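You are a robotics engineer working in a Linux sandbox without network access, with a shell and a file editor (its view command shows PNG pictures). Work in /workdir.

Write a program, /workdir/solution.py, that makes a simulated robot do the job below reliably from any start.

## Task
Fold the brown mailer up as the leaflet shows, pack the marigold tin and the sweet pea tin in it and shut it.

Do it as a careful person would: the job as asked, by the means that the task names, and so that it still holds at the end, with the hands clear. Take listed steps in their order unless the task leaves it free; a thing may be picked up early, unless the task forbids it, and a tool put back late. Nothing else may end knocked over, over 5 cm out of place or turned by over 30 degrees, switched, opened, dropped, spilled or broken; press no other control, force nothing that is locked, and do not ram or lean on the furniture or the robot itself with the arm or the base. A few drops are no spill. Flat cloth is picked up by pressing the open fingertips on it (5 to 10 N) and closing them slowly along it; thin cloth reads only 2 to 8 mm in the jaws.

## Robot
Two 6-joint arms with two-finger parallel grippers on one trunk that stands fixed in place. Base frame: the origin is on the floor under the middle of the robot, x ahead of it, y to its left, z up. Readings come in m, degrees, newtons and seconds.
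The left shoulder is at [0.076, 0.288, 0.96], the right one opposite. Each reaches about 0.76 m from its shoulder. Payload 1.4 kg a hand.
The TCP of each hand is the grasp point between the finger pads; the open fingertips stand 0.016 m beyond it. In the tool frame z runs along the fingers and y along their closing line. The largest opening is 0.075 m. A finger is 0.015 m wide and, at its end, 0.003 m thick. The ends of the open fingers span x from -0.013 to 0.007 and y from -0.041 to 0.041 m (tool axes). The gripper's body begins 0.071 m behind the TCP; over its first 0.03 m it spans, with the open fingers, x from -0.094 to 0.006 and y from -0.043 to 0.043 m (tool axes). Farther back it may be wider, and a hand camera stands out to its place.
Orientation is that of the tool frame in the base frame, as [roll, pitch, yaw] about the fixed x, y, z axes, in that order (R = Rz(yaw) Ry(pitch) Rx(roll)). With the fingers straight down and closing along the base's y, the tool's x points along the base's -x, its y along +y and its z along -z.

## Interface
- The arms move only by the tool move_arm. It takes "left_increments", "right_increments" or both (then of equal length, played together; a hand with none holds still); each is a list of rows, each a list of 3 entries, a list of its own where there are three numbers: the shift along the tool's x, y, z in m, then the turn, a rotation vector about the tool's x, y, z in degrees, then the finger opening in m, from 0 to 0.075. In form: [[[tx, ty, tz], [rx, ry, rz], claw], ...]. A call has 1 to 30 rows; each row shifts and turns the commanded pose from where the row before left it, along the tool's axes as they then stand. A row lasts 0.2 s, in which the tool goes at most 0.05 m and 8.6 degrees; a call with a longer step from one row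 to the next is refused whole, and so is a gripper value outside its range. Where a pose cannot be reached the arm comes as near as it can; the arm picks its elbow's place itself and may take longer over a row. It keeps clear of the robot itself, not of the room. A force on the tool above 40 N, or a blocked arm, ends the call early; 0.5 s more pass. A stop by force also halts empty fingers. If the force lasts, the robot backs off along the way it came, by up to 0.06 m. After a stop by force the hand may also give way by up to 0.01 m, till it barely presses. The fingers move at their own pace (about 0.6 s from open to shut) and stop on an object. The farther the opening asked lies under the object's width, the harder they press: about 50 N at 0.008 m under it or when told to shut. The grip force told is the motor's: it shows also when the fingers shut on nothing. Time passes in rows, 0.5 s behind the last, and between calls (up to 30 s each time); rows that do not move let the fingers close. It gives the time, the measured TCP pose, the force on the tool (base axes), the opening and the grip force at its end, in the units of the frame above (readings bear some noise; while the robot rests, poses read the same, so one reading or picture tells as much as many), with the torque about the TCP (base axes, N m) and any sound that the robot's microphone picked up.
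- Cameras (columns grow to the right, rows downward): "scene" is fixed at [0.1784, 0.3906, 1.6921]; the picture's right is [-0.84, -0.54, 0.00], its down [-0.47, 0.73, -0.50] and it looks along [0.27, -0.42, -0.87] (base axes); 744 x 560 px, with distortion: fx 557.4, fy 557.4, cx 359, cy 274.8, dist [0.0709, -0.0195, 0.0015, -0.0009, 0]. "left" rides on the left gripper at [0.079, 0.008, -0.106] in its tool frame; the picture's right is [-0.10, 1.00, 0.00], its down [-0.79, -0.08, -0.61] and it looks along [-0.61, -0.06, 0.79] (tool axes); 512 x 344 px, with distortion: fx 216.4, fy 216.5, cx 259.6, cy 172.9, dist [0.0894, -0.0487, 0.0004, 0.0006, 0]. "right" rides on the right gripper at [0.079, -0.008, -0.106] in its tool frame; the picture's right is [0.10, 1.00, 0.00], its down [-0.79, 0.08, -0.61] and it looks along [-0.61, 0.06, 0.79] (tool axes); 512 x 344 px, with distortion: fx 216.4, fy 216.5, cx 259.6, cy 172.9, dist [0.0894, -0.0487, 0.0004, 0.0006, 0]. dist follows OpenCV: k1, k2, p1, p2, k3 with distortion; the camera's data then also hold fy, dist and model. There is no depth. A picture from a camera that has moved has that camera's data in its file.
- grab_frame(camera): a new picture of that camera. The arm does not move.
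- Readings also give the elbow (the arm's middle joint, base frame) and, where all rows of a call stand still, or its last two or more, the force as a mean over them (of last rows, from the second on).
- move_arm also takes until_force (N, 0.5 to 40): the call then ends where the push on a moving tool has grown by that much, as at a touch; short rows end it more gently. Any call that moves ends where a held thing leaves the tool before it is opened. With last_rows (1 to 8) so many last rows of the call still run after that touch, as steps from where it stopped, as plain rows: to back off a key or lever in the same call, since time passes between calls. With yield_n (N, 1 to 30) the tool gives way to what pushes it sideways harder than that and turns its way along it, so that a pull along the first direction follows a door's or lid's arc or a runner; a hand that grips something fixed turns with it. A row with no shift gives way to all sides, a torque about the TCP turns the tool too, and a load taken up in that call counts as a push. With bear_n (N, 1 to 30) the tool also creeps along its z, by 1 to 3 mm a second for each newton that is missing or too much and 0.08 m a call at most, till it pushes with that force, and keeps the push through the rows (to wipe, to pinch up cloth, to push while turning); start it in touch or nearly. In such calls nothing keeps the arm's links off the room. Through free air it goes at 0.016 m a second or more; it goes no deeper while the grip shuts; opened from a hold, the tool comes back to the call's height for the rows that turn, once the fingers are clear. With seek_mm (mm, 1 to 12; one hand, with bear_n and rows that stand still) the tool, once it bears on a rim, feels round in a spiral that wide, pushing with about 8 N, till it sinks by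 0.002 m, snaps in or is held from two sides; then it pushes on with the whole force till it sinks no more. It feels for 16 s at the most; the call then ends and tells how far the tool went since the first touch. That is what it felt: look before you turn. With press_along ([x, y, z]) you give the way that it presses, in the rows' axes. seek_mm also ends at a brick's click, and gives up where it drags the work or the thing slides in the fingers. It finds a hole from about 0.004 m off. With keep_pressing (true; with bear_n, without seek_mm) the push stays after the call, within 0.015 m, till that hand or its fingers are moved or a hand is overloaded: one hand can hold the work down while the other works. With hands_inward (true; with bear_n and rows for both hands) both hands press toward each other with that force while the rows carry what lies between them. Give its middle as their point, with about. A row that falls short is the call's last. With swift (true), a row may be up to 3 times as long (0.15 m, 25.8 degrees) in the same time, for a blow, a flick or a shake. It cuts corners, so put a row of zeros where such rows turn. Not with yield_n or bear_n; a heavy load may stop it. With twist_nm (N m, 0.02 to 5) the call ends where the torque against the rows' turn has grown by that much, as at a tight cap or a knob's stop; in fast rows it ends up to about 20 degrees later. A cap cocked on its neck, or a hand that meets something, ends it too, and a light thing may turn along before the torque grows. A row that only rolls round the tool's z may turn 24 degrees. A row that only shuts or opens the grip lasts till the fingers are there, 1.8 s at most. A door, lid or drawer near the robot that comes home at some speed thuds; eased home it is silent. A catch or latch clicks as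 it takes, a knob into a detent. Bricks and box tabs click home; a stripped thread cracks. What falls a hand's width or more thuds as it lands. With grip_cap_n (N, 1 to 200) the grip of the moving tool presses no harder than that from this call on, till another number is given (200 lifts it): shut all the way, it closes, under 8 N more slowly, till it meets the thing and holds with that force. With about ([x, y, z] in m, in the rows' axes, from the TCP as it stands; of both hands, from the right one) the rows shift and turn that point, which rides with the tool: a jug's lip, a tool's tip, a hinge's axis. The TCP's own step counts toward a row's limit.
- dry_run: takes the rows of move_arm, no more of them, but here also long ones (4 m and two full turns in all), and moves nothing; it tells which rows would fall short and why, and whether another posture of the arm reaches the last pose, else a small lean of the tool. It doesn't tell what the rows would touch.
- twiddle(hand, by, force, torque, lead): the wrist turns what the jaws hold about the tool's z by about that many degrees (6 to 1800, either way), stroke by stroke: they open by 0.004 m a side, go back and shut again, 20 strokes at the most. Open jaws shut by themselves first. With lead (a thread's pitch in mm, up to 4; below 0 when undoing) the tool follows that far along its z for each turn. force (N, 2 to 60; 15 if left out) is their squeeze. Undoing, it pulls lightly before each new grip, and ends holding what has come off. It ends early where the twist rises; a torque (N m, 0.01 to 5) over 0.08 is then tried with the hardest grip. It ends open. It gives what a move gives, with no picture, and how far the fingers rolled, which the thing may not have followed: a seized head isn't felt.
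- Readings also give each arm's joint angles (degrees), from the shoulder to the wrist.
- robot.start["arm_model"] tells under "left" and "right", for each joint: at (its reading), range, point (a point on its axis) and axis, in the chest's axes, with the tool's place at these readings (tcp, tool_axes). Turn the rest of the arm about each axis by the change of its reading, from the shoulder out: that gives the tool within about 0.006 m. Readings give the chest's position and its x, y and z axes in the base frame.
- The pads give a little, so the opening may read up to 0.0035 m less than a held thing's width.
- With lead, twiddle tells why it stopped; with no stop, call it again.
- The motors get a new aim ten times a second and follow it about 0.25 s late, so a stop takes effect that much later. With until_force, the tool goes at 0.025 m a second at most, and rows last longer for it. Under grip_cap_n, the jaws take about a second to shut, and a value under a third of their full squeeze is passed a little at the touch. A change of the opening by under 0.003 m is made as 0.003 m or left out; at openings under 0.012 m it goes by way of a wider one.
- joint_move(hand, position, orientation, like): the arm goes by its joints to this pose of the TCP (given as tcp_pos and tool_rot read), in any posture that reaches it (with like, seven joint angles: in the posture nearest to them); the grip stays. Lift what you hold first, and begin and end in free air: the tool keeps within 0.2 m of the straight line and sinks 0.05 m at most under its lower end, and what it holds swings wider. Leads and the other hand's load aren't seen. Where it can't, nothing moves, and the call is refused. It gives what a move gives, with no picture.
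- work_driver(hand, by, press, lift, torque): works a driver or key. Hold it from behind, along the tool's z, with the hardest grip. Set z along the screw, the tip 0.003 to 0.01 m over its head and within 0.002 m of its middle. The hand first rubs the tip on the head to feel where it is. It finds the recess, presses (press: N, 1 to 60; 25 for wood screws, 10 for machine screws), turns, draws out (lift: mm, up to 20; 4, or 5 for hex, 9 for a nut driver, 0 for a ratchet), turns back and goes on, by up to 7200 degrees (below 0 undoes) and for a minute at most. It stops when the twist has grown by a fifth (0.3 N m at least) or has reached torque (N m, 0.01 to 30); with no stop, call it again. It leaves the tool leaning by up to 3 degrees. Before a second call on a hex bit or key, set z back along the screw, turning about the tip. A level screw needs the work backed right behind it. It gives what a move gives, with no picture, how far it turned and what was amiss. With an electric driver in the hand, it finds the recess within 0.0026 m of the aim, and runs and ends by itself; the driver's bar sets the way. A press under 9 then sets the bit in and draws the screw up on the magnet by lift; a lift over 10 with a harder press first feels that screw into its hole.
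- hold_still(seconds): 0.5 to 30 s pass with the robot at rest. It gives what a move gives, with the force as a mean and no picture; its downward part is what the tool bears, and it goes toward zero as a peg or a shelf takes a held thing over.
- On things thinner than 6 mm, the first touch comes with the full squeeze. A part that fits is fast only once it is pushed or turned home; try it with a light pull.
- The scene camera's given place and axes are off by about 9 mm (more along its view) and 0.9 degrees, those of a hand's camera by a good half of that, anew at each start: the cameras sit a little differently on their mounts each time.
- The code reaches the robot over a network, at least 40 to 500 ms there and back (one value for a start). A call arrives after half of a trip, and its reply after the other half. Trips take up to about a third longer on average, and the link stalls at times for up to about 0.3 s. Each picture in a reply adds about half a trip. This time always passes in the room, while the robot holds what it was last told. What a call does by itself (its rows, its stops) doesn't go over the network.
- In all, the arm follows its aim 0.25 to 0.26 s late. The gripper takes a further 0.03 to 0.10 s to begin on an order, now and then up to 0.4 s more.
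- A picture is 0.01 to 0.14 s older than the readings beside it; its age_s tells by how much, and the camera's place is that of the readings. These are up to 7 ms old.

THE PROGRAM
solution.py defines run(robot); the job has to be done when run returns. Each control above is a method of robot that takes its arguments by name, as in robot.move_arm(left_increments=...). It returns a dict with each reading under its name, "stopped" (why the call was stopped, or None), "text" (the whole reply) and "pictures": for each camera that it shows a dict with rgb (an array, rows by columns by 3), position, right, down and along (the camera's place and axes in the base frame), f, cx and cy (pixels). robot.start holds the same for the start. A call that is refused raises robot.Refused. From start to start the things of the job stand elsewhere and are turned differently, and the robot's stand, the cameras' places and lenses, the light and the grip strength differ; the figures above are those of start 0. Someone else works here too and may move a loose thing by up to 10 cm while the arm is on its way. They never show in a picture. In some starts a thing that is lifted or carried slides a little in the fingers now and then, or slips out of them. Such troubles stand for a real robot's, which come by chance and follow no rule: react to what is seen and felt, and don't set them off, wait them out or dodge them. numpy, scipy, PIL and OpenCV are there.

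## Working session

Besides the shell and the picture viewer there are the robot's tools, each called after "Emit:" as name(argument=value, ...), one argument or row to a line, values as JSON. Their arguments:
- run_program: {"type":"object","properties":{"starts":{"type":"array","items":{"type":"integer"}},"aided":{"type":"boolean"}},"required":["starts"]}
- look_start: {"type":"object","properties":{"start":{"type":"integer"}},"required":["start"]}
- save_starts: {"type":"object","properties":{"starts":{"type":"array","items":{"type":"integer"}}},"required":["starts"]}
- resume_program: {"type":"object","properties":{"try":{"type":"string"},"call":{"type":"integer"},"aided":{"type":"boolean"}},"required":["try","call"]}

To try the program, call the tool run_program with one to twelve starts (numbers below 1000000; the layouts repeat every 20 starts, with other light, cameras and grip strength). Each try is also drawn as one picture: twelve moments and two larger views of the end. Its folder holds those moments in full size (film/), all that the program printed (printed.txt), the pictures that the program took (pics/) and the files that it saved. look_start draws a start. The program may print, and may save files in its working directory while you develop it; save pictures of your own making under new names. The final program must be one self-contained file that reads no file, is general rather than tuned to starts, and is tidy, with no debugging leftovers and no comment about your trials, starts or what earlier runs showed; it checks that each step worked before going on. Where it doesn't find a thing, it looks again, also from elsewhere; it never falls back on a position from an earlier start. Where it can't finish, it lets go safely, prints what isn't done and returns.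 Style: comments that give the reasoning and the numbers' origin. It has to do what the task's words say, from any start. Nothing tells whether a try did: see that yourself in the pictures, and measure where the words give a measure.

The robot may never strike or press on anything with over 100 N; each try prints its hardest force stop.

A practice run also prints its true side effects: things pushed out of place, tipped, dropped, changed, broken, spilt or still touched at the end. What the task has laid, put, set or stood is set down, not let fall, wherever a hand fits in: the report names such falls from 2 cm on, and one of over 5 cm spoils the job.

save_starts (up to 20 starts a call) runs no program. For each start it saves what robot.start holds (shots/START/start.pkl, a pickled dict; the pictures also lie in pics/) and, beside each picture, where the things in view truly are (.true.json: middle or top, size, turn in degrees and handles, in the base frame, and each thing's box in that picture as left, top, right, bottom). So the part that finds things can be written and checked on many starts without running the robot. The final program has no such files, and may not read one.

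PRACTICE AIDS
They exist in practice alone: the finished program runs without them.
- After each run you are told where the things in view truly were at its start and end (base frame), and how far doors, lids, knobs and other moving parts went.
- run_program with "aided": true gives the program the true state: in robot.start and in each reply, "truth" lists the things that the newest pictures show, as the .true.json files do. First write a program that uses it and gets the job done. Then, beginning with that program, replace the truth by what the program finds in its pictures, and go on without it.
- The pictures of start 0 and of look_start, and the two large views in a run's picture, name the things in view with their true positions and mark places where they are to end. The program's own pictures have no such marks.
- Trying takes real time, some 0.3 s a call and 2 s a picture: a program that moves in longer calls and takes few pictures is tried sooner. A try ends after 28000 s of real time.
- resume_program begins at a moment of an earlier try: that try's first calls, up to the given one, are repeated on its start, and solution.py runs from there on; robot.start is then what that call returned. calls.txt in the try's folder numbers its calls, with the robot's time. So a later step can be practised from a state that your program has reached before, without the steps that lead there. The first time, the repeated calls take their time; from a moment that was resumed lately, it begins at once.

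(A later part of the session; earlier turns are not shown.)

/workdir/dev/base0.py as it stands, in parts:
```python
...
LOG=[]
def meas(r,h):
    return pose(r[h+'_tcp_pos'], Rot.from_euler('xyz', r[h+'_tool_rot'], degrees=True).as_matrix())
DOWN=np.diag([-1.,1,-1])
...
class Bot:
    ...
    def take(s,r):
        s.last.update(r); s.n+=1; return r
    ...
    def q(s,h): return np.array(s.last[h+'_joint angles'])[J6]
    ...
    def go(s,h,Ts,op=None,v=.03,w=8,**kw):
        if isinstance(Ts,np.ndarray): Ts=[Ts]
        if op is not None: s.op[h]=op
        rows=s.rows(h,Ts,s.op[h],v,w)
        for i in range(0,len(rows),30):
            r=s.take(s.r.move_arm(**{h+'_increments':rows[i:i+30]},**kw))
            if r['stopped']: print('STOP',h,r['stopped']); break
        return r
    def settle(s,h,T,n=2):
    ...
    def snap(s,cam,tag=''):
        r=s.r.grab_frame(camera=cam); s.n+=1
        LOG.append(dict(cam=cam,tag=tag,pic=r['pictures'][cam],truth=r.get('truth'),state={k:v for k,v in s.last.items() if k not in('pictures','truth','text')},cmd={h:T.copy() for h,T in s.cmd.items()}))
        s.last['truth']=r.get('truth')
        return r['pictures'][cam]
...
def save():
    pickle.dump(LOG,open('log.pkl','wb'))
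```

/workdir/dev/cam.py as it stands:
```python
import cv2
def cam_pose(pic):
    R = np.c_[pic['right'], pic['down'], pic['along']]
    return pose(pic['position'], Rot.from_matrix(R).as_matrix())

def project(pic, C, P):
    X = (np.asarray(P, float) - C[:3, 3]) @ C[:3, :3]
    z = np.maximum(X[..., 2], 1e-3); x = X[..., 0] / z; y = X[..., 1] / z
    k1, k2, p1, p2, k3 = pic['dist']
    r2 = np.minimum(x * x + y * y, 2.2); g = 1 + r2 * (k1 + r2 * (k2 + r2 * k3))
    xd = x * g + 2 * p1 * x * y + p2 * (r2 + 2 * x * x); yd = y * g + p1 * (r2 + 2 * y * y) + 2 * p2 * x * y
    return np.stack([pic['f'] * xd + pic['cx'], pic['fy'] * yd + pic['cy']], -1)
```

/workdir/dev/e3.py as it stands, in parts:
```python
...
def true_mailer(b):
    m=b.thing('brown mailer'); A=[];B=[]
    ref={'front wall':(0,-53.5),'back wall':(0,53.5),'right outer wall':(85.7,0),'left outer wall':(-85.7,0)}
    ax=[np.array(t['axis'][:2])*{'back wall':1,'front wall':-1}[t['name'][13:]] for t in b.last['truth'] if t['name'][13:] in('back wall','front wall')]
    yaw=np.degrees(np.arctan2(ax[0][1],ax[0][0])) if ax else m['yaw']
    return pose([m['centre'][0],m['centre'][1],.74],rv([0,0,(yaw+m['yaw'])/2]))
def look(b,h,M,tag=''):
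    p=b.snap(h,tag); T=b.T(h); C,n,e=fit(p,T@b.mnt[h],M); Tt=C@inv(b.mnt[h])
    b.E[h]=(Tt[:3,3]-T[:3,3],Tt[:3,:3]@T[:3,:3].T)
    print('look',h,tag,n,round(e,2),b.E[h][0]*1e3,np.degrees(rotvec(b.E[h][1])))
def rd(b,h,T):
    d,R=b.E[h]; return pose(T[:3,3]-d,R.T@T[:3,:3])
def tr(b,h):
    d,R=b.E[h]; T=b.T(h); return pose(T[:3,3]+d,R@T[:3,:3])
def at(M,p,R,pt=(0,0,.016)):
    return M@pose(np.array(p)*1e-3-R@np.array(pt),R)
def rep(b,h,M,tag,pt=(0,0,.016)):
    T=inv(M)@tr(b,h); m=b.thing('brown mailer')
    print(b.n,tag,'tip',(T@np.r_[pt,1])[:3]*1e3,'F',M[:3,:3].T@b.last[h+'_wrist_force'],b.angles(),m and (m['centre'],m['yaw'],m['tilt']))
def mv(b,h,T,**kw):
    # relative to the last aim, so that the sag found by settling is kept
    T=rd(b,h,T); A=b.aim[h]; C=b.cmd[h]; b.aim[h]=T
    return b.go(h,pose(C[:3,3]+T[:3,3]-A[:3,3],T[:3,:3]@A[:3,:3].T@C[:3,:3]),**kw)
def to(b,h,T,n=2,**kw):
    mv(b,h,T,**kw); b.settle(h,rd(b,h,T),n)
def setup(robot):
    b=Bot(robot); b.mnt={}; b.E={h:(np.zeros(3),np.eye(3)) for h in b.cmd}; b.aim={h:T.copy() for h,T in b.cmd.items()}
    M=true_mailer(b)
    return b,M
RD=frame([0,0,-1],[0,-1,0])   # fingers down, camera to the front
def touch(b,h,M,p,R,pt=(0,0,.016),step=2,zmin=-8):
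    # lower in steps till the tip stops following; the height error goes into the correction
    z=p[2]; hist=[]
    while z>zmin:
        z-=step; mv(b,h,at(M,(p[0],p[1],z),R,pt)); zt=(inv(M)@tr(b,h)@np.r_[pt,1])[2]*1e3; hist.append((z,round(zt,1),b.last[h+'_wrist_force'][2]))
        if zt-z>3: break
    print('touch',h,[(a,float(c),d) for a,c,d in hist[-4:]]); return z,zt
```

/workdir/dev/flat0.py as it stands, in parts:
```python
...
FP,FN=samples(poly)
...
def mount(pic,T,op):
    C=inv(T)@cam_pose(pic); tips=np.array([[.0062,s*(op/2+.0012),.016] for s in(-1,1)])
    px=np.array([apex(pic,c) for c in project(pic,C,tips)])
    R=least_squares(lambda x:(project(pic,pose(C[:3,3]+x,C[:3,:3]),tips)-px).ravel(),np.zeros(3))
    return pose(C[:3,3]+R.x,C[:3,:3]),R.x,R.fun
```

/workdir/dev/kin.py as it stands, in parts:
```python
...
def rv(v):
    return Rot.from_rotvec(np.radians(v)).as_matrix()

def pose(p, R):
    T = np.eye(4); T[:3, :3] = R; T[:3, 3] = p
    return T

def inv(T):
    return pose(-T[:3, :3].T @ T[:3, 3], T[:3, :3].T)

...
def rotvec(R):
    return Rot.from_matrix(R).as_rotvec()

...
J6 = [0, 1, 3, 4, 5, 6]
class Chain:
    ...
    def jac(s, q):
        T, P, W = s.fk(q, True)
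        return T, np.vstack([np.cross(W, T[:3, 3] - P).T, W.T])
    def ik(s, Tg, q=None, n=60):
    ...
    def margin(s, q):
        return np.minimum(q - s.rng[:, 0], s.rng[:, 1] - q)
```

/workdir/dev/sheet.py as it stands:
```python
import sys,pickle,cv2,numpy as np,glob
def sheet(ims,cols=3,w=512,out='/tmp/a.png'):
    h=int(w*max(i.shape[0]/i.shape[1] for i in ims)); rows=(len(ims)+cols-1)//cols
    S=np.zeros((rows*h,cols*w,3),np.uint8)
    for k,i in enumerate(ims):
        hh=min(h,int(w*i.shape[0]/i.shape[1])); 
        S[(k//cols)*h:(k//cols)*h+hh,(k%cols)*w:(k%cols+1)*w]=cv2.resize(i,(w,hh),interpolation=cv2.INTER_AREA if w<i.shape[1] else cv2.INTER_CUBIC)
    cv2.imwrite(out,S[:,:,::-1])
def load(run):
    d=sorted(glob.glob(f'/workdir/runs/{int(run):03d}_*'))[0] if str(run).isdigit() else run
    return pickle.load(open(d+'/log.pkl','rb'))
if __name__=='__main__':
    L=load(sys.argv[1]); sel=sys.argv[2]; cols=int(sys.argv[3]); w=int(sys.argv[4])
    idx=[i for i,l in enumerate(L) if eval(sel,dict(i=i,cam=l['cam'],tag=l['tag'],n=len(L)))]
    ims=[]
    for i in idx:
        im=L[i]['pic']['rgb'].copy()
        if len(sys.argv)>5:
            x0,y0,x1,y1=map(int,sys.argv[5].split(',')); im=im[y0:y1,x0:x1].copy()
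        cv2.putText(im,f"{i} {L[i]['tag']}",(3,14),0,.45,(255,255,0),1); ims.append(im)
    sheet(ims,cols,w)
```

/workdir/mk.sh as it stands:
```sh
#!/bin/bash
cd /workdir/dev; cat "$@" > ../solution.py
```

Emit:
run_program(
  starts=[5],
  aided=true,
)

```text
start 5: the program ran to its end; ended at 100 s after 70 calls; force stops 0; side effects: wj mailer is still touched; picture: runs/008_start5/film.png
truly, at the start (base frame, m): brown mailer middle [0.336, 0.158, 0.741], turned -87.0 degrees; marigold tin middle [0.469, -0.187, 0.764], turned 33.0 degrees; brown mailer inside top [0.34, 0.158, 0.742], turned -87.0 degrees; sweet pea tin middle [0.414, -0.113, 0.764], turned 41.0 degrees; brown mailer front wall middle [0.257, 0.153, 0.741], turned to 0.0 degrees (shut 90.0, open 0.0); brown mailer left front ear middle [0.252, 0.26, 0.741], turned to -0.0 degrees (shut 90.0, open 0.0); brown mailer left outer wall middle [0.329, 0.269, 0.741], turned to -0.0 degrees (shut 90.0, open 0.0); brown mailer left wall top middle [0.328, 0.298, 0.741], turned to 0.0 degrees (shut 90.0, open 0.0); brown mailer back wall middle [0.415, 0.162, 0.741], turned to -0.0 degrees (shut 90.0, open 0.0); brown mailer right front ear middle [0.264, 0.047, 0.741], turned to -0.0 degrees (shut 90.0, open 0.0); brown mailer left inner wall middle [0.326, 0.325, 0.741], turned to 0.0 degrees (shut 90.0, open 0.0); brown mailer left back ear middle [0.408, 0.269, 0.741], turned to 0.0 degrees (shut 90.0, open 0.0); brown mailer right outer wall middle [0.342, 0.046, 0.741], turned to -0.0 degrees (shut 90.0, open 0.0); brown mailer right wall top middle [0.344, 0.018, 0.741], turned to 0.0 degrees (shut 90.0, open 0.0); brown mailer right back ear middle [0.42, 0.056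, 0.741], turned to 0.0 degrees (shut 90.0, open 0.0); brown mailer right inner wall middle [0.346, -0.01, 0.741], turned to 0.0 degrees (shut 90.0, open 0.0)
truly, at the end (base frame, m): brown mailer middle [0.34, 0.167, 0.741], turned -87.0 degrees; marigold tin middle [0.469, -0.187, 0.764], turned 33.0 degrees; brown mailer inside top [0.344, 0.167, 0.742], turned -87.0 degrees; sweet pea tin middle [0.414, -0.113, 0.764], turned 41.0 degrees; brown mailer left wall top middle [0.333, 0.277, 0.789], turned to 21.2 degrees (shut 90.0, open 0.0); brown mailer left inner wall middle [0.333, 0.276, 0.817], turned to 9.5 degrees (shut 90.0, open 0.0); brown mailer left outer wall middle [0.334, 0.265, 0.764], turned to 62.2 degrees (shut 90.0, open 0.0); brown mailer right outer wall middle [0.346, 0.055, 0.741], turned to 0.0 degrees (shut 90.0, open 0.0); brown mailer right wall top middle [0.348, 0.027, 0.741], turned to -0.0 degrees (shut 90.0, open 0.0); brown mailer right back ear middle [0.424, 0.065, 0.741], turned to 0.1 degrees (shut 90.0, open 0.0); brown mailer right front ear middle [0.268, 0.056, 0.741], turned to 0.0 degrees (shut 90.0, open 0.0); brown mailer left front ear middle [0.256, 0.269, 0.741], turned to 0.0 degrees (shut 90.0, open 0.0); brown mailer left back ear middle [0.411, 0.278, 0.741], turned to 0.0 degrees (shut 90.0, open 0.0); brown mailer right inner wall middle [0.35, -0.001, 0.741], turned to -0.0 degrees (shut 90.0, open 0.0); brown mailer back wall middle [0.419, 0.171, 0.741], turned to -0.0 degrees (shut 90.0, open 0.0); brown mailer front wall middle [0.261, 0.162, 0.741], turned to 0.0 degrees (shut 90.0, open 0.0)
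truly, parts that move: brown mailer front wall turns from 90 (shut) to 0 (open) degrees: 0 at the start, 0 to 0 on the way, 0 at the end; brown mailer left front ear turns from 90 (shut) to 0 (open) degrees: -0 at the start, -0 to -0 on the way, 0 at the end; brown mailer left outer wall turns from 90 (shut) to 0 (open) degrees: -0 at the start, -0 to 142.5 on the way, 62.2 at the end; brown mailer left wall top turns from 90 (shut) to 0 (open) degrees: 0 at the start, 0 to 101.1 on the way, 21.2 at the end; brown mailer back wall turns from 90 (shut) to 0 (open) degrees: -0 at the start, -0 to -0 on the way, -0 at the end; brown mailer right front ear turns from 90 (shut) to 0 (open) degrees: -0 at the start, -0 to -0 on the way, 0 at the end; brown mailer left inner wall turns from 90 (shut) to 0 (open) degrees: 0 at the start, 0 to 31.7 on the way, 9.5 at the end; brown mailer left back ear turns from 90 (shut) to 0 (open) degrees: 0 at the start, 0 to 0 on the way, 0 at the end
F [-6.5  1.9  5.2]  ([0.338, 0.165, 0.741], -87.0, 0)
22 up tip [-179.2   -0.7    9.5] F [-0.5  3.4 -1.6]  ([0.338, 0.165, 0.741], -87.0, 0)
look left  216 0.27 [-1.2  0.4  2.1] [2.2 1.7 2. ]
touch left [(5, 4.9, 0.7), (3, 3.4, 2.4), (1, 3.2, 3.8), (-1, 3.0, 5.6)]
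34 in tip [-192.9   -1.7    2.3] F [-5.8  1.5  6. ]  ([0.338, 0.165, 0.741], -87.0, 0)
35 up tip [-190.8   -2.5    8.9] F [-3.9  2.1 -1.4] liw=1 lwt=1 low=2 ([0.338, 0.165, 0.741], -87.0, 0)
36 lift tip [-189.3   -2.7   18.1] F [-3.7 -1.2 -2.1] liw=6 lwt=6 low=3 ([0.338, 0.165, 0.741], -87.0, 0)
37 lift tip [-182.6   -2.5   30.2] F [-3.4  1.1 -2.4] liw=17 lwt=16 ([0.338, 0.165, 0.741], -87.0, 0)
38 lift tip [-165.3   -2.9   39. ] F [-2.4  1.4 -0.5] liw=26 lwt=24 low=7 ([0.338, 0.165, 0.741], -87.0, 0)
39 lift tip [-153.    -3.2   42. ] F [-2.4  1.2 -1.4] liw=32 lwt=37 low=3 ([0.338, 0.165, 0.741], -87.0, 0)
40 lift tip [-141.3   -3.9   43.4] F [-2.8  3.  -1.6] liw=30 lwt=42 low=11 ([0.338, 0.165, 0.741], -87.0, 0)
41 lift tip [-125.7   -3.7   41.7] F [-1.8  1.4 -0.1] liw=29 low=10 lwt=74 ([0.338, 0.165, 0.741], -87.0, 0)
43 off tip [-217.    -4.2   28.6] F [ 0.6 -4.2  2.3] liw=13 lwt=35 low=1 ([0.338, 0.165, 0.741], -87.0, 0)
44 10s tip [-216.7   -3.7   28.7] F [ 1.1 -2.   0.7] liw=13 lwt=35 low=1 ([0.338, 0.165, 0.741], -87.0, 0)
47 push tip [-132.4   -4.9   29.1] F [-4.4  0.2 -1.7] liw=18 low=16 lwt=72 ([0.339, 0.165, 0.741], -87.0, 0)
49 off tip [-171.5   -4.1   23.1] F [ 0.8 -2.3  1.4] liw=13 lwt=36 low=3 ([0.339, 0.165, 0.741], -87.0, 0)
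52 push tip [-126.5   -4.6   30.1] F [-7.2 -2.2  1.4] liw=14 low=25 lwt=99 ([0.339, 0.165, 0.741], -87.0, 0)
54 off tip [-169.7   -5.6   24.6] F [-0.3 -3.   0.1] liw=13 lwt=49 low=8 ([0.339, 0.165, 0.741], -87.0, 0)
57 push tip [-122.    -6.8   34.5] F [-11.2   1.8   3.5] liw=13 low=34 lwt=100 ([0.339, 0.165, 0.741], -87.0, 0)
59 off tip [-170.7   -7.2   24.1] F [ 1.1 -2.9  1.1] liw=13 lwt=51 low=13 ([0.339, 0.165, 0.741], -87.0, 0)
62 push tip [-71.6  -7.6  32.2] F [-3.2 -1.5  0. ] liw=12 lwt=52 low=112 ([0.339, 0.164, 0.741], -87.0, 0)
64 off tip [-169.7   -5.2   26. ] F [ 2.5 -2.4  0.9] lwt=47 liw=12 low=45 ([0.339, 0.164, 0.741], -87.0, 0)
67 push tip [-47.4  -5.3  33.8] F [-1.9 -3.6  1.9] liw=10 lwt=21 low=142 ([0.34, 0.166, 0.741], -87.0, 0)
69 off tip [-168.    -4.4   25.4] F [ 0.1 -3.7  0.8] lwt=21 liw=10 low=62 ([0.34, 0.166, 0.741], -87.0, 0)
70 20s tip [-168.3   -3.4   25.5] F [-0.7 -1.8  0.9] lwt=21 liw=10 low=62 ([0.34, 0.167, 0.741], -87.0, 0)
```

```bash
cd /workdir/dev; cat >> e3.py <<'E'
def tip(b,h,M,pt=(0,0,.016)): return (inv(M)@tr(b,h)@np.r_[pt,1])[:3]*1e3
def path(b,h,Ts,**kw):
    out=[]; A=b.aim[h]; C=b.cmd[h]
    for T in Ts:
        T=rd(b,h,T); out.append(pose(C[:3,3]+T[:3,3]-A[:3,3],T[:3,:3]@A[:3,:3].T@C[:3,:3])); b.aim[h]=T
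    return b.go(h,out,**kw)
def hold(b,h,p,R,f=24):
    M=true_mailer(b); p=np.array(p,float)
    to(b,h,at(M,p+[0,0,30],R),1,op=0); look(b,h,M)
    to(b,h,at(M,p+[0,0,8],R),1)
    mv(b,h,at(M,p+[0,0,-f],R),v=.006); rep(b,h,M,'hold')
def catch(b,h,edge,out,R,pt):
    edge=np.array(edge,float); out=np.array(out,float); Z=np.array([0,0,1.])
    for k in range(3):
        M=true_mailer(b)
        to(b,h,at(M,edge+out*12+Z*20,R,pt),1,op=.075); look(b,h,M)
        to(b,h,at(M,edge+out*6+Z*9,R,pt),2)
        z,zt=touch(b,h,M,edge+out*6+Z*9,R,pt)
        mv(b,h,at(M,edge-out*20+Z*(zt-7),R,pt),v=.008)
        mv(b,h,at(M,edge-out*18+Z*14,R,pt),v=.005); rep(b,h,M,'up',pt)
        if (tip(b,h,M,pt)-edge)@out>-7: return M
def arcp(hinge,out,th,r):
    return np.array(hinge,float)+r*(np.array(out)*np.cos(np.radians(th))+np.array([0,0,1.])*np.sin(np.radians(th)))
E
cat > e3r.py <<'E'
def run(robot):
    b,M=setup(robot)
    to(b,'left',at(M,(-160,0,80),RD),0); to(b,'right',at(M,(100,0,100),rv([0,0,45])@RD),0)
    for h in b.cmd:
        b.mnt[h],x,f=mount(b.snap(h),b.T(h),.075)
    hold(b,'right',(70,35,0),rv([0,30,0])@rv([-10,0,0])@rv([0,0,10])@RD)
    pt=(0,-.0375,.016)
    R=rv([15,0,0])@rv([0,0,-90])@RD
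    print(R@np.array(pt))
    if (R@np.array(pt))[1]>0: pt=(0,.0375,.016)
    U=-65
    to(b,'left',at(M,(U,-115,60),R,pt),0)
    M=catch(b,'left',(U,-105.4,0),(0,-1,0),R,pt)
    H=(U,-53.5,1); O=(0,-1,0)
    for th,r in((30,42),(45,44),(60,44),(75,42),(90,40)):
        mv(b,'left',at(M,arcp(H,O,th,r)+[0,0,4],R,pt),v=.008); rep(b,'left',M,'arc%d'%th,pt)
    cur=90
    for top in(90,120,150,170,185,185):
        path(b,'left',[at(M,arcp(H,O,th,38)+[0,0,3],R,pt) for th in np.linspace(cur,top,6)],v=.01); rep(b,'left',M,'top%d'%top,pt); b.snap('scene')
        cur=30
        path(b,'left',[at(M,arcp(H,O,th,38)+[0,0,3],R,pt) for th in np.linspace(top,60,6)]+[at(M,(U,-105,25),R,pt)],v=.01); rep(b,'left',M,'back',pt); cur=60
    save()
E
../mk.sh kin.py cam.py base0.py flat0.py e3.py e3r.py
```

```text
(no output)
```

Emit:
run_program(
  starts=[5],
  aided=true,
)

```text
start 5: the program crashed; ended at 46 s after 48 calls; force stops 0; side effects: wj mailer is still touched; picture: runs/009_start5/film.png
truly, at the start (base frame, m): brown mailer middle [0.336, 0.158, 0.741], turned -87.0 degrees; marigold tin middle [0.469, -0.187, 0.764], turned 33.0 degrees; brown mailer inside top [0.34, 0.158, 0.742], turned -87.0 degrees; sweet pea tin middle [0.414, -0.113, 0.764], turned 41.0 degrees; brown mailer front wall middle [0.257, 0.153, 0.741], turned to 0.0 degrees (shut 90.0, open 0.0); brown mailer left front ear middle [0.252, 0.26, 0.741], turned to -0.0 degrees (shut 90.0, open 0.0); brown mailer left outer wall middle [0.329, 0.269, 0.741], turned to -0.0 degrees (shut 90.0, open 0.0); brown mailer left wall top middle [0.328, 0.298, 0.741], turned to 0.0 degrees (shut 90.0, open 0.0); brown mailer back wall middle [0.415, 0.162, 0.741], turned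 to -0.0 degrees (shut 90.0, open 0.0); brown mailer right front ear middle [0.264, 0.047, 0.741], turned to -0.0 degrees (shut 90.0, open 0.0); brown mailer left inner wall middle [0.326, 0.325, 0.741], turned to 0.0 degrees (shut 90.0, open 0.0); brown mailer left back ear middle [0.408, 0.269, 0.741], turned to 0.0 degrees (shut 90.0, open 0.0); brown mailer right outer wall middle [0.342, 0.046, 0.741], turned to -0.0 degrees (shut 90.0, open 0.0); brown mailer right wall top middle [0.344, 0.018, 0.741], turned to 0.0 degrees (shut 90.0, open 0.0); brown mailer right back ear middle [0.42, 0.056, 0.741], turned to 0.0 degrees (shut 90.0, open 0.0); brown mailer right inner wall middle [0.346, -0.01, 0.741], turned to 0.0 degrees (shut 90.0, open 0.0)
truly, at the end (base frame, m): brown mailer middle [0.343, 0.168, 0.741], turned -91.0 degrees; marigold tin middle [0.469, -0.187, 0.764], turned 33.0 degrees; brown mailer inside top [0.347, 0.168, 0.742], turned -91.0 degrees; sweet pea tin middle [0.414, -0.113, 0.764], turned 41.0 degrees; brown mailer right back ear middle [0.42, 0.061, 0.741], turned to 0.0 degrees (shut 90.0, open 0.0); brown mailer left front ear middle [0.266, 0.276, 0.741], turned to 0.0 degrees (shut 90.0, open 0.0); brown mailer right outer wall middle [0.342, 0.056, 0.741], turned to 0.0 degrees (shut 90.0, open 0.0); brown mailer front wall middle [0.264, 0.169, 0.741], turned to 0.1 degrees (shut 90.0, open 0.0); brown mailer right wall top middle [0.342, 0.028, 0.741], turned to -0.0 degrees (shut 90.0, open 0.0); brown mailer left outer wall middle [0.344, 0.28, 0.741], turned to 0.0 degrees (shut 90.0, open 0.0); brown mailer back wall middle [0.423, 0.168, 0.741], turned to 0.0 degrees (shut 90.0, open 0.0); brown mailer right inner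 wall middle [0.342, 0.0, 0.741], turned to -0.0 degrees (shut 90.0, open 0.0); brown mailer left wall top middle [0.344, 0.309, 0.741], turned to -0.0 degrees (shut 90.0, open 0.0); brown mailer right lid wing middle [0.502, 0.07, 0.741], turned to 0.0 degrees (shut 90.0, open 0.0); brown mailer right front ear middle [0.264, 0.063, 0.741], turned to 0.0 degrees (shut 90.0, open 0.0); brown mailer left inner wall middle [0.345, 0.337, 0.741], turned to -0.0 degrees (shut 90.0, open 0.0)
truly, parts that move: brown mailer front wall turns from 90 (shut) to 0 (open) degrees: 0 at the start, 0 to 0.1 on the way, 0.1 at the end; brown mailer left front ear turns from 90 (shut) to 0 (open) degrees: -0 at the start, -0 to -0 on the way, 0 at the end; brown mailer left outer wall turns from 90 (shut) to 0 (open) degrees: -0 at the start, -0 to -0 on the way, 0 at the end; brown mailer left wall top turns from 90 (shut) to 0 (open) degrees: 0 at the start, 0 to 0 on the way, -0 at the end; brown mailer back wall turns from 90 (shut) to 0 (open) degrees: -0 at the start, -0 to -0 on the way, 0 at the end; brown mailer right front ear turns from 90 (shut) to 0 (open) degrees: -0 at the start, -0 to -0 on the way, 0 at the end; brown mailer left inner wall turns from 90 (shut) to 0 (open) degrees: 0 at the start, 0 to 0 on the way, -0 at the end; brown mailer left back ear turns from 90 (shut) to 0 (open) degrees: 0 at the start, 0 to 0 on the way, 0 at the end
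look right  218 0.27 [-0.9 -3.8  2. ] [0.6 0.1 0.1]
10 hold tip [64.  37.4  4.2] F [ 4.8 -4.9  8.8]  ([0.337, 0.163, 0.741], -87.0, 0)
[ 0. -0. -0.]
look left  177 0.26 [2.6 6.  4.5] [ 1.4 -1.   2.2]
touch left [(np.float64(7.0), 8.6, 2.9), (np.float64(5.0), 7.8, 2.8), (np.float64(3.0), 6.0, 2.3)]
22 up tip [-65.8 -93.3  12.1] F [ 0.8 -0.7 -2.8]  ([0.339, 0.165, 0.741], -88.0, 0)
look left  157 0.25 [2.9 6.8 3.9] [ 1.5 -0.8  2.4]
touch left [(np.float64(5.0), 6.3, 2.8), (np.float64(3.0), 4.4, 2.3), (np.float64(1.0), 3.8, 7.5), (np.float64(-1.0), 3.7, 10.0)]
35 up tip [-65.3 -91.1  11.9] F [ 0.8  0.4 -2.2]  ([0.342, 0.167, 0.741], -90.0, 0)
look left  160 0.26 [3.2 6.7 3.3] [ 1.5 -0.6  2.2]
touch left [(np.float64(5.0), 6.3, 3.1), (np.float64(3.0), 4.2, 2.3), (np.float64(1.0), 3.0, 5.3), (np.float64(-1.0), 2.8, 8.8)]
48 up tip [-66.4 -93.2   9.9] F [ 0.6  0.3 -2.6]  ([0.343, 0.168, 0.741], -91.0, 0)
Traceback (most recent call last):
  File "solution.py", line 243, in run
    mv(b,'left',at(M,arcp(H,O,th,r)+[0,0,4],R,pt),v=.008); rep(b,'left',M,'arc%d'%th,pt)
                ~~^^^^^^^^^^^^^^^^^^^^^^^^^^^^^^^
  File "solution.py", line 183, in at
    return M@pose(np.array(p)*1e-3-R@np.array(pt),R)
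           ~^~~~~~~~~~~~~~~~~~~~~~~~~~~~~~~~~~~~~~~~
ValueError: matmul: Input operand 0 does not have enough dimensions (has 0, gufunc core with signature (n?,k),(k,m?)->(n?,m?) requires 1)
```

```bash
cd /workdir/dev; python3 - <<'E'
s=open('base0.py').read()
s=s.replace("            if r['stopped']: print('STOP',h,r['stopped']); break\n","            MOV.append(dict(h=h,cmd=s.cmd[h].copy(),kw=kw,last=i+30>=len(rows),r={k:v for k,v in r.items() if k.startswith(h) or k=='t'}))\n            if r['stopped']: print('STOP',h,r['stopped']); break\n")
s=s.replace("LOG=[]","LOG=[]; MOV=[]").replace("    pickle.dump(LOG,open('log.pkl','wb'))","    pickle.dump(LOG,open('log.pkl','wb')); pickle.dump(MOV,open('mov.pkl','wb'))")
open('base0.py','w').write(s)
s=open('e3.py').read()
s=s.replace("def catch(b,h,edge,out,R,pt):","def catch(b,h,edge,out,R,pt,op=0,push=16):").replace("1,op=.075); look","1,op=op); look").replace("edge-out*20","edge-out*push").replace("edge-out*18","edge-out*(push-2)")
s=s.replace("    print('touch',h,[(a,float(c),d) for a,c,d in hist[-4:]]); return z,zt","    return z,zt")
s=s.replace("if (tip(b,h,M,pt)-edge)@out>-7: return M","if any(t.get('now',0)>1.5 for t in b.last['truth'] if t['name'] in b.watch): return M\n    save(); raise SystemExit")
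s=s.replace("    print('look',h,tag,n,round(e,2),b.E[h][0]*1e3,np.degrees(rotvec(b.E[h][1])))\n","")
open('e3.py','w').write(s)
E
cat > e3r.py <<'E'
def run(robot):
    b,M=setup(robot)
    to(b,'left',at(M,(-160,0,80),RD),0); to(b,'right',at(M,(100,0,100),rv([0,0,45])@RD),0)
    for h in b.cmd:
        b.mnt[h],x,f=mount(b.snap(h),b.T(h),.075)
    U=25
    hold(b,'right',(U,75,0),rv([0,35,0])@rv([-20,0,0])@rv([0,0,45])@RD)
    R=rv([6,0,0])@rv([0,0,-90])@RD
    pt=R.T@np.array([0,.0023,0])+[0,0,.016]
    to(b,'left',at(M,(U,-115,60),R,pt),0)
    b.watch=['brown mailer front wall']
    M=catch(b,'left',(U,-105.4,0),(0,-1,0),R,pt)
    H=(U,-53.5,1); O=(0,-1,0)
    for th,r in((30,42),(45,44),(60,44),(75,42),(90,40)):
        mv(b,'left',at(M,arcp(H,O,th,r)+[0,0,4],R,pt),v=.008); rep(b,'left',M,'arc%d'%th,pt)
    cur=90
    for top in(90,120,150,170,185,185):
        path(b,'left',[at(M,arcp(H,O,th,38)+[0,0,3],R,pt) for th in np.linspace(cur,top,6)],v=.01); rep(b,'left',M,'top%d'%top,pt); b.snap('scene')
        path(b,'left',[at(M,arcp(H,O,th,38)+[0,0,3],R,pt) for th in np.linspace(top,60,6)]+[at(M,(U,-105,25),R,pt)],v=.01); rep(b,'left',M,'back',pt); cur=60
    save()
E
../mk.sh kin.py cam.py base0.py flat0.py e3.py e3r.py
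```

```text
(no output)
```

Emit:
run_program(
  starts=[5],
  aided=true,
)

```text
start 5: the program ran to its end; ended at 49 s after 52 calls; force stops 0; side effects: none; picture: runs/010_start5/film.png
truly, at the start (base frame, m): brown mailer middle [0.336, 0.158, 0.741], turned -87.0 degrees; marigold tin middle [0.469, -0.187, 0.764], turned 33.0 degrees; brown mailer inside top [0.34, 0.158, 0.742], turned -87.0 degrees; sweet pea tin middle [0.414, -0.113, 0.764], turned 41.0 degrees; brown mailer front wall middle [0.257, 0.153, 0.741], turned to 0.0 degrees (shut 90.0, open 0.0); brown mailer left front ear middle [0.252, 0.26, 0.741], turned to -0.0 degrees (shut 90.0, open 0.0); brown mailer left outer wall middle [0.329, 0.269, 0.741], turned to -0.0 degrees (shut 90.0, open 0.0); brown mailer left wall top middle [0.328, 0.298, 0.741], turned to 0.0 degrees (shut 90.0, open 0.0); brown mailer back wall middle [0.415, 0.162, 0.741], turned to -0.0 degrees (shut 90.0, open 0.0); brown mailer right front ear middle [0.264, 0.047, 0.741], turned to -0.0 degrees (shut 90.0, open 0.0); brown mailer left inner wall middle [0.326, 0.325, 0.741], turned to 0.0 degrees (shut 90.0, open 0.0); brown mailer left back ear middle [0.408, 0.269, 0.741], turned to 0.0 degrees (shut 90.0, open 0.0); brown mailer right outer wall middle [0.342, 0.046, 0.741], turned to -0.0 degrees (shut 90.0, open 0.0); brown mailer right wall top middle [0.344, 0.018, 0.741], turned to 0.0 degrees (shut 90.0, open 0.0); brown mailer right back ear middle [0.42, 0.056, 0.741], turned to 0.0 degrees (shut 90.0, open 0.0); brown mailer right inner wall middle [0.346, -0.01, 0.741], turned to 0.0 degrees (shut 90.0, open 0.0)
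truly, at the end (base frame, m): brown mailer middle [0.351, 0.161, 0.741], turned -87.0 degrees; marigold tin middle [0.469, -0.187, 0.764], turned 33.0 degrees; brown mailer inside top [0.355, 0.161, 0.742], turned -87.0 degrees; sweet pea tin middle [0.414, -0.113, 0.764], turned 41.0 degrees; brown mailer front wall middle [0.272, 0.156, 0.741], turned to 0.0 degrees (shut 90.0, open 0.0); brown mailer right back ear middle [0.435, 0.058, 0.741], turned to 0.0 degrees (shut 90.0, open 0.0); brown mailer right outer wall middle [0.357, 0.049, 0.741], turned to -0.0 degrees (shut 90.0, open 0.0); brown mailer right wall top middle [0.359, 0.021, 0.741], turned to 0.0 degrees (shut 90.0, open 0.0); brown mailer right inner wall middle [0.36, -0.007, 0.741], turned to 0.0 degrees (shut 90.0, open 0.0); brown mailer right front ear middle [0.279, 0.05, 0.741], turned to 0.0 degrees (shut 90.0, open 0.0); brown mailer back wall middle [0.43, 0.165, 0.741], turned to -0.0 degrees (shut 90.0, open 0.0); brown mailer right lid wing middle [0.516, 0.073, 0.741], turned to 0.0 degrees (shut 90.0, open 0.0); brown mailer left front ear middle [0.267, 0.263, 0.741], turned to 0.0 degrees (shut 90.0, open 0.0); brown mailer lid middle [0.509, 0.169, 0.741], turned to 0.0 degrees (shut 90.0, open 0.0); brown mailer left outer wall middle [0.345, 0.272, 0.741], turned to 0.0 degrees (shut 90.0, open 0.0); brown mailer left wall top middle [0.343, 0.301, 0.741], turned to 0.0 degrees (shut 90.0, open 0.0)
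truly, parts that move: brown mailer front wall turns from 90 (shut) to 0 (open) degrees: 0 at the start, 0 to 0 on the way, 0 at the end; brown mailer left front ear turns from 90 (shut) to 0 (open) degrees: -0 at the start, -0 to -0 on the way, 0 at the end; brown mailer left outer wall turns from 90 (shut) to 0 (open) degrees: -0 at the start, -0 to -0 on the way, 0 at the end; brown mailer left wall top turns from 90 (shut) to 0 (open) degrees: 0 at the start, 0 to 0 on the way, 0 at the end; brown mailer back wall turns from 90 (shut) to 0 (open) degrees: -0 at the start, -0 to -0 on the way, -0 at the end; brown mailer right front ear turns from 90 (shut) to 0 (open) degrees: -0 at the start, -0 to -0 on the way, 0 at the end; brown mailer left inner wall turns from 90 (shut) to 0 (open) degrees: 0 at the start, 0 to 0 on the way, 0 at the end; brown mailer left back ear turns from 90 (shut) to 0 (open) degrees: 0 at the start, 0 to 0 on the way, 0 at the end
10 hold tip [103.   54.5  21.6] F [-7.9  9.8 -1.8]  ([0.336, 0.158, 0.741], -87.0, 0)
26 up tip [ 19.5 -95.5   8.5] F [ 1.5  0.7 -3.7]  ([0.343, 0.159, 0.741], -87.0, 0)
39 up tip [ 18.  -96.7   7.5] F [ 1.8  0.8 -1.4]  ([0.347, 0.16, 0.741], -87.0, 0)
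52 up tip [ 20.6 -96.6   8.8] F [-0.6 -0.4 -3. ]  ([0.351, 0.161, 0.741], -87.0, 0)
```

```bash
cd /workdir/dev; cat > pre.py <<'E'
import sys; sys.path.insert(0,'/workdir/dev')
for f in('kin','cam','base0','flat0','e3'): exec(open(f'/workdir/dev/{f}.py').read())
from sheet import *
def start(s): return pickle.load(open(f'/workdir/shots/{s}/start.pkl','rb'))
def movs(run): return pickle.load(open(sorted(glob.glob(f'/workdir/runs/{int(run):03d}_*'))[0]+'/mov.pkl','rb'))
E
cat > /tmp/t.py <<'E'
exec(open('/workdir/dev/pre.py').read())
st=start(5); ch={h:Chain(st,h) for h in('left','right')}
np.set_printoptions(precision=2,suppress=True,linewidth=150)
for m in movs(10)[:30]:
    h=m['h']; r=m['r']; q=np.array(r[h+'_joint angles'])[J6]; T=meas(r,h)
    qc,e=ch[h].ik(m['cmd'],q); qm,_=ch[h].ik(T,q); T0,J=ch[h].jac(q)
    tau=J.T@np.r_[r[h+'_wrist_force'],r[h+'_torque']]
    print(h[0],round(e,3),q.round(),'fk',((T0[:3,3]-T[:3,3])*1e3).round(1),'dq',qm-qc,'tau',tau)
E
python3 /tmp/t.py
```

```text
l 0.0 [ -3.  16. 119.  44.  90.   0.] fk [ 0.1 -0.2 -0.1] dq [ 0.66 -1.08  0.19 -0.01 -0.19  0.64] tau [ 0.13 -0.55 -0.47  0.07 -0.09 -0.  ]
r 0.0 [52. 58. 46. 76. 90.  4.] fk [-0.4 -0.3 -0.6] dq [ 0.15 -1.14  1.62 -0.77  0.12  0.47] tau [-0.07  1.63  3.17  2.93  0.05 -0.06]
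r 0.043 [46. 76. 18. 81. 73. -4.] fk [-0.1 -0.5 -0.5] dq [ 5.98 -5.74 -5.77 11.16 22.25  8.2 ] tau [ 0.37 -0.42  0.29  0.89 -0.14  0.09]
r 0.106 [46. 77. 17. 81. 72. -5.] fk [-0.4 -0.  -0.2] dq [  9.3  -13.88  -5.23  15.43  42.69  15.26] tau [-0.22 -0.1  -0.02  0.06  0.09  0.04]
r 0.106 [44. 75. 27. 75. 72. -6.] fk [0.1 0.1 0.2] dq [  7.75 -14.82  -0.63  15.33  41.91  13.06] tau [ 0.31  0.85  1.37  1.51 -0.07  0.11]
r 0.176 [44. 79. 17. 79. 70. -8.] fk [ 0.  -0.6 -0.6] dq [  7.08 -18.49  -7.95  28.03  57.56  11.28] tau [ 0.04 -0.48  0.2   0.8  -0.04  0.08]
r 0.138 [ 41.  75.  32.  71.  70. -10.] fk [-0.2 -0.4 -0.7] dq [  4.5  -25.93  -0.37  71.76  59.45 -30.73] tau [-0.51 -1.42 -2.73 -2.96  0.1  -0.07]
l 0.0 [ 51.   9. 135.  33.  94. -27.] fk [ 0.3 -0.1 -0.4] dq [-5.2  -1.58  0.7   0.72 -0.75  2.94] tau [-0.09  0.24  0.98  0.7   0.03  0.06]
l 0.0 [ 51.   9. 135.  33.  94. -27.] fk [ 0.2 -0.1 -0.3] dq [-5.67 -8.72 -2.56 11.08 -0.77  2.56] tau [-0.01 -0.13  0.36  0.43 -0.02  0.05]
l 0.0 [ 57.  18. 137.  22.  95. -30.] fk [-0.  -0.7 -0.1] dq [-5.86 -9.99 -1.17 10.63 -1.01  2.77] tau [-0.25 -0.05  0.69  0.65  0.15  0.02]
l 0.0 [ 56.  20. 137.  20.  93. -33.] fk [ 0.  -0.1 -0.3] dq [-5.23 -9.85 -0.42 10.39 -0.19  2.91] tau [ 0.1  -0.09  0.71  0.64  0.01  0.06]
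l 0.0 [ 56.  20. 137.  20.  92. -33.] fk [-0.1 -0.2 -0.4] dq [-5.25 -9.6  -0.77 10.41 -0.14  2.9 ] tau [ 0.06 -0.32 -0.96 -0.57  0.04 -0.07]
l 0.0 [ 56.  20. 137.  20.  92. -33.] fk [ 0.3 -0.4 -0.1] dq [-5.28 -9.38 -0.69 10.18 -0.05  2.88] tau [ 0.2  -0.16 -0.92 -0.61 -0.07 -0.04]
l 0.0 [ 56.  20. 137.  19.  92. -33.] fk [ 0.1 -0.4 -0.3] dq [-5.33 -9.79 -0.51 10.2  -0.08  2.83] tau [ 0.11  0.11  0.05 -0.02 -0.04  0.06]
l 0.0 [ 56.  20. 137.  19.  92. -33.] fk [-0.  -0.5 -0.1] dq [ -5.37 -10.19  -0.54  10.27  -0.08   2.8 ] tau [ 0.31 -0.25 -0.24 -0.02 -0.16  0.04]
l 0.0 [ 56.  21. 137.  18.  92. -33.] fk [ 0.1 -0.6 -0.1] dq [ -5.25 -10.4   -0.47  10.28  -0.05   2.92] tau [-0.07 -0.33 -0.12  0.13  0.15 -0.03]
l 0.0 [ 56.  21. 137.  18.  92. -33.] fk [ 0.  -0.4 -0. ] dq [ -5.31 -10.13  -0.51  10.27  -0.02   2.85] tau [ 0.11 -0.33 -0.13  0.11  0.02  0.02]
l 0.0 [ 56.  22. 137.  17.  92. -33.] fk [ 0.4 -0.8 -0.2] dq [ -5.34 -10.25  -0.5   10.29  -0.08   2.82] tau [-0.02 -0.13  0.11  0.17  0.03  0.02]
l 0.0 [ 56.  22. 138.  17.  92. -33.] fk [-0.1  0.3 -0.5] dq [ -5.35 -10.48  -0.43  10.31  -0.05   2.82] tau [ 0.07 -0.77 -0.34  0.13  0.04  0.03]
l 0.0 [ 56.  22. 138.  17.  92. -33.] fk [-0.3  0.2 -0.3] dq [ -5.32 -10.92  -0.41  10.73  -0.05   2.85] tau [ 0.21 -0.8  -0.1   0.37 -0.04  0.06]
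l 0.0 [ 53.  23. 136.  19.  88. -36.] fk [-0.  -0.2 -0. ] dq [ -4.19 -11.83   0.47  12.29  -3.74   4.41] tau [ 1.46 -1.81 -0.03  0.99 -0.78  0.34]
l 0.0 [ 52.  21. 136.  21.  91. -37.] fk [ 0.2 -0.4 -0.1] dq [-5.71 -8.61  0.01  9.14 -1.11  2.77] tau [ 0.04  0.44 -0.32 -0.55 -0.23  0.06]
l 0.0 [ 55.  18. 137.  22.  91. -34.] fk [ 0.3 -0.  -0.1] dq [-5.67 -8.79 -1.44  9.83 -0.92  2.31] tau [-0.   -0.21 -1.15 -0.84 -0.05 -0.12]
l 0.0 [ 56.  18. 137.  23.  92. -34.] fk [ 0.1 -0.5 -0.3] dq [-5.86 -8.58 -1.31 10.56 -0.93  2.3 ] tau [-0.16 -0.05 -0.36 -0.27  0.07 -0.07]
l 0.0 [ 55.  19. 138.  19.  92. -34.] fk [ 0.2 -0.6  0. ] dq [ -5.43 -10.23  -1.15  10.81  -0.82   2.58] tau [ 0.09 -0.22  0.08  0.21 -0.1   0.05]
l 0.0 [ 55.  20. 138.  18.  92. -34.] fk [ 0.3 -0.1 -0.5] dq [ -5.26 -10.25  -0.87  10.71  -0.62   2.89] tau [ 0.14 -0.26 -0.04  0.13 -0.11  0.06]
l 0.0 [ 55.  20. 138.  17.  92. -35.] fk [ 0.2 -0.6  0.1] dq [ -5.44 -10.07  -0.48  10.11  -0.61   2.46] tau [ 0.25 -0.33 -1.   -0.58 -0.16  0.04]
l 0.0 [ 55.  20. 138.  17.  92. -35.] fk [ 0.1 -0.1  0. ] dq [ -5.4  -10.48  -0.4   10.02  -0.53   2.5 ] tau [-0.12 -0.45 -0.17  0.17  0.14  0.03]
l 0.0 [ 55.  21. 138.  16.  92. -35.] fk [ 0.2 -0.1 -0.2] dq [ -5.41 -10.44  -0.34  10.2   -0.59   2.4 ] tau [ 0.06 -0.39 -0.38 -0.05  0.03 -0.03]
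l 0.0 [ 55.  22. 138.  16.  92. -35.] fk [ 0.1 -0.8 -0.3] dq [ -5.31 -10.45  -0.21  10.17  -0.52   2.49] tau [ 0.06 -0.35 -0.02  0.19  0.06 -0.03]
```

```bash
cd /workdir/dev; python3 - <<'E'
s=open('base0.py').read()
s=s.replace("            if r['stopped']: print('STOP'","            extra=[k for k in r if k not in KNOWN and not k.startswith(('left_','right_','chest'))]\n            if extra: print('EXTRA',h,{k:r[k] for k in extra})\n            if r['stopped']: print('STOP'")
s=s.replace("LOG=[];","KNOWN=('stopped','text','t','truth','pictures',\"left joints allow a turn about the tool's z of\",\"right joints allow a turn about the tool's z of\"); LOG=[];")
open('base0.py','w').write(s)
E
cat > e4r.py <<'E'
def run(robot):
    b,M=setup(robot); rng=np.random.default_rng(1)
    for h,sg in(('left',1),('right',-1)):
        home=b.cmd[h].copy(); n=0
        b.go(h,at(M,(-sg*60,0,150),RD),op=.075); b.snap(h,'mnt')
        q=b.q(h)
        while n<28:
            R=rv(np.r_[rng.uniform(-30,30,2),0])@rv([0,0,rng.uniform(-130,130)])@RD
            T=at(M,(rng.uniform(-150,150),rng.uniform(-70,130),rng.uniform(35,130)),R)
            if np.degrees(np.linalg.norm(rotvec(T[:3,:3]@b.cmd[h][:3,:3].T)))>75: continue
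            q2,e=b.ch[h].ik(T,q)
            if e>1e-3 or b.ch[h].margin(q2).min()<6 or q2[2]<30: continue
            C=T@inv(b.T(h))@cam_pose(LOG[-1]['pic'])
            if C[2,3]<.80 or C[0,3]<.19: continue
            a=project(LOG[-1]['pic'],C,FP@M[:3,:3].T+M[:3,3]); 
            if ((a[:,0]>5)&(a[:,0]<507)&(a[:,1]>5)&(a[:,1]<200)).sum()<140: continue
            b.go(h,T,op=[.075,0,.075,.04][n%4]); b.take(robot.hold_still(seconds=.6)); b.snap(h,'cal'); n+=1; q=q2
        b.go(h,[at(M,(-sg*60,0,150),RD),pose([.3,sg*.45,1.0],DOWN)])
    save()
E
../mk.sh kin.py cam.py base0.py flat0.py e3.py e4r.py
```

```text
(no output)
```

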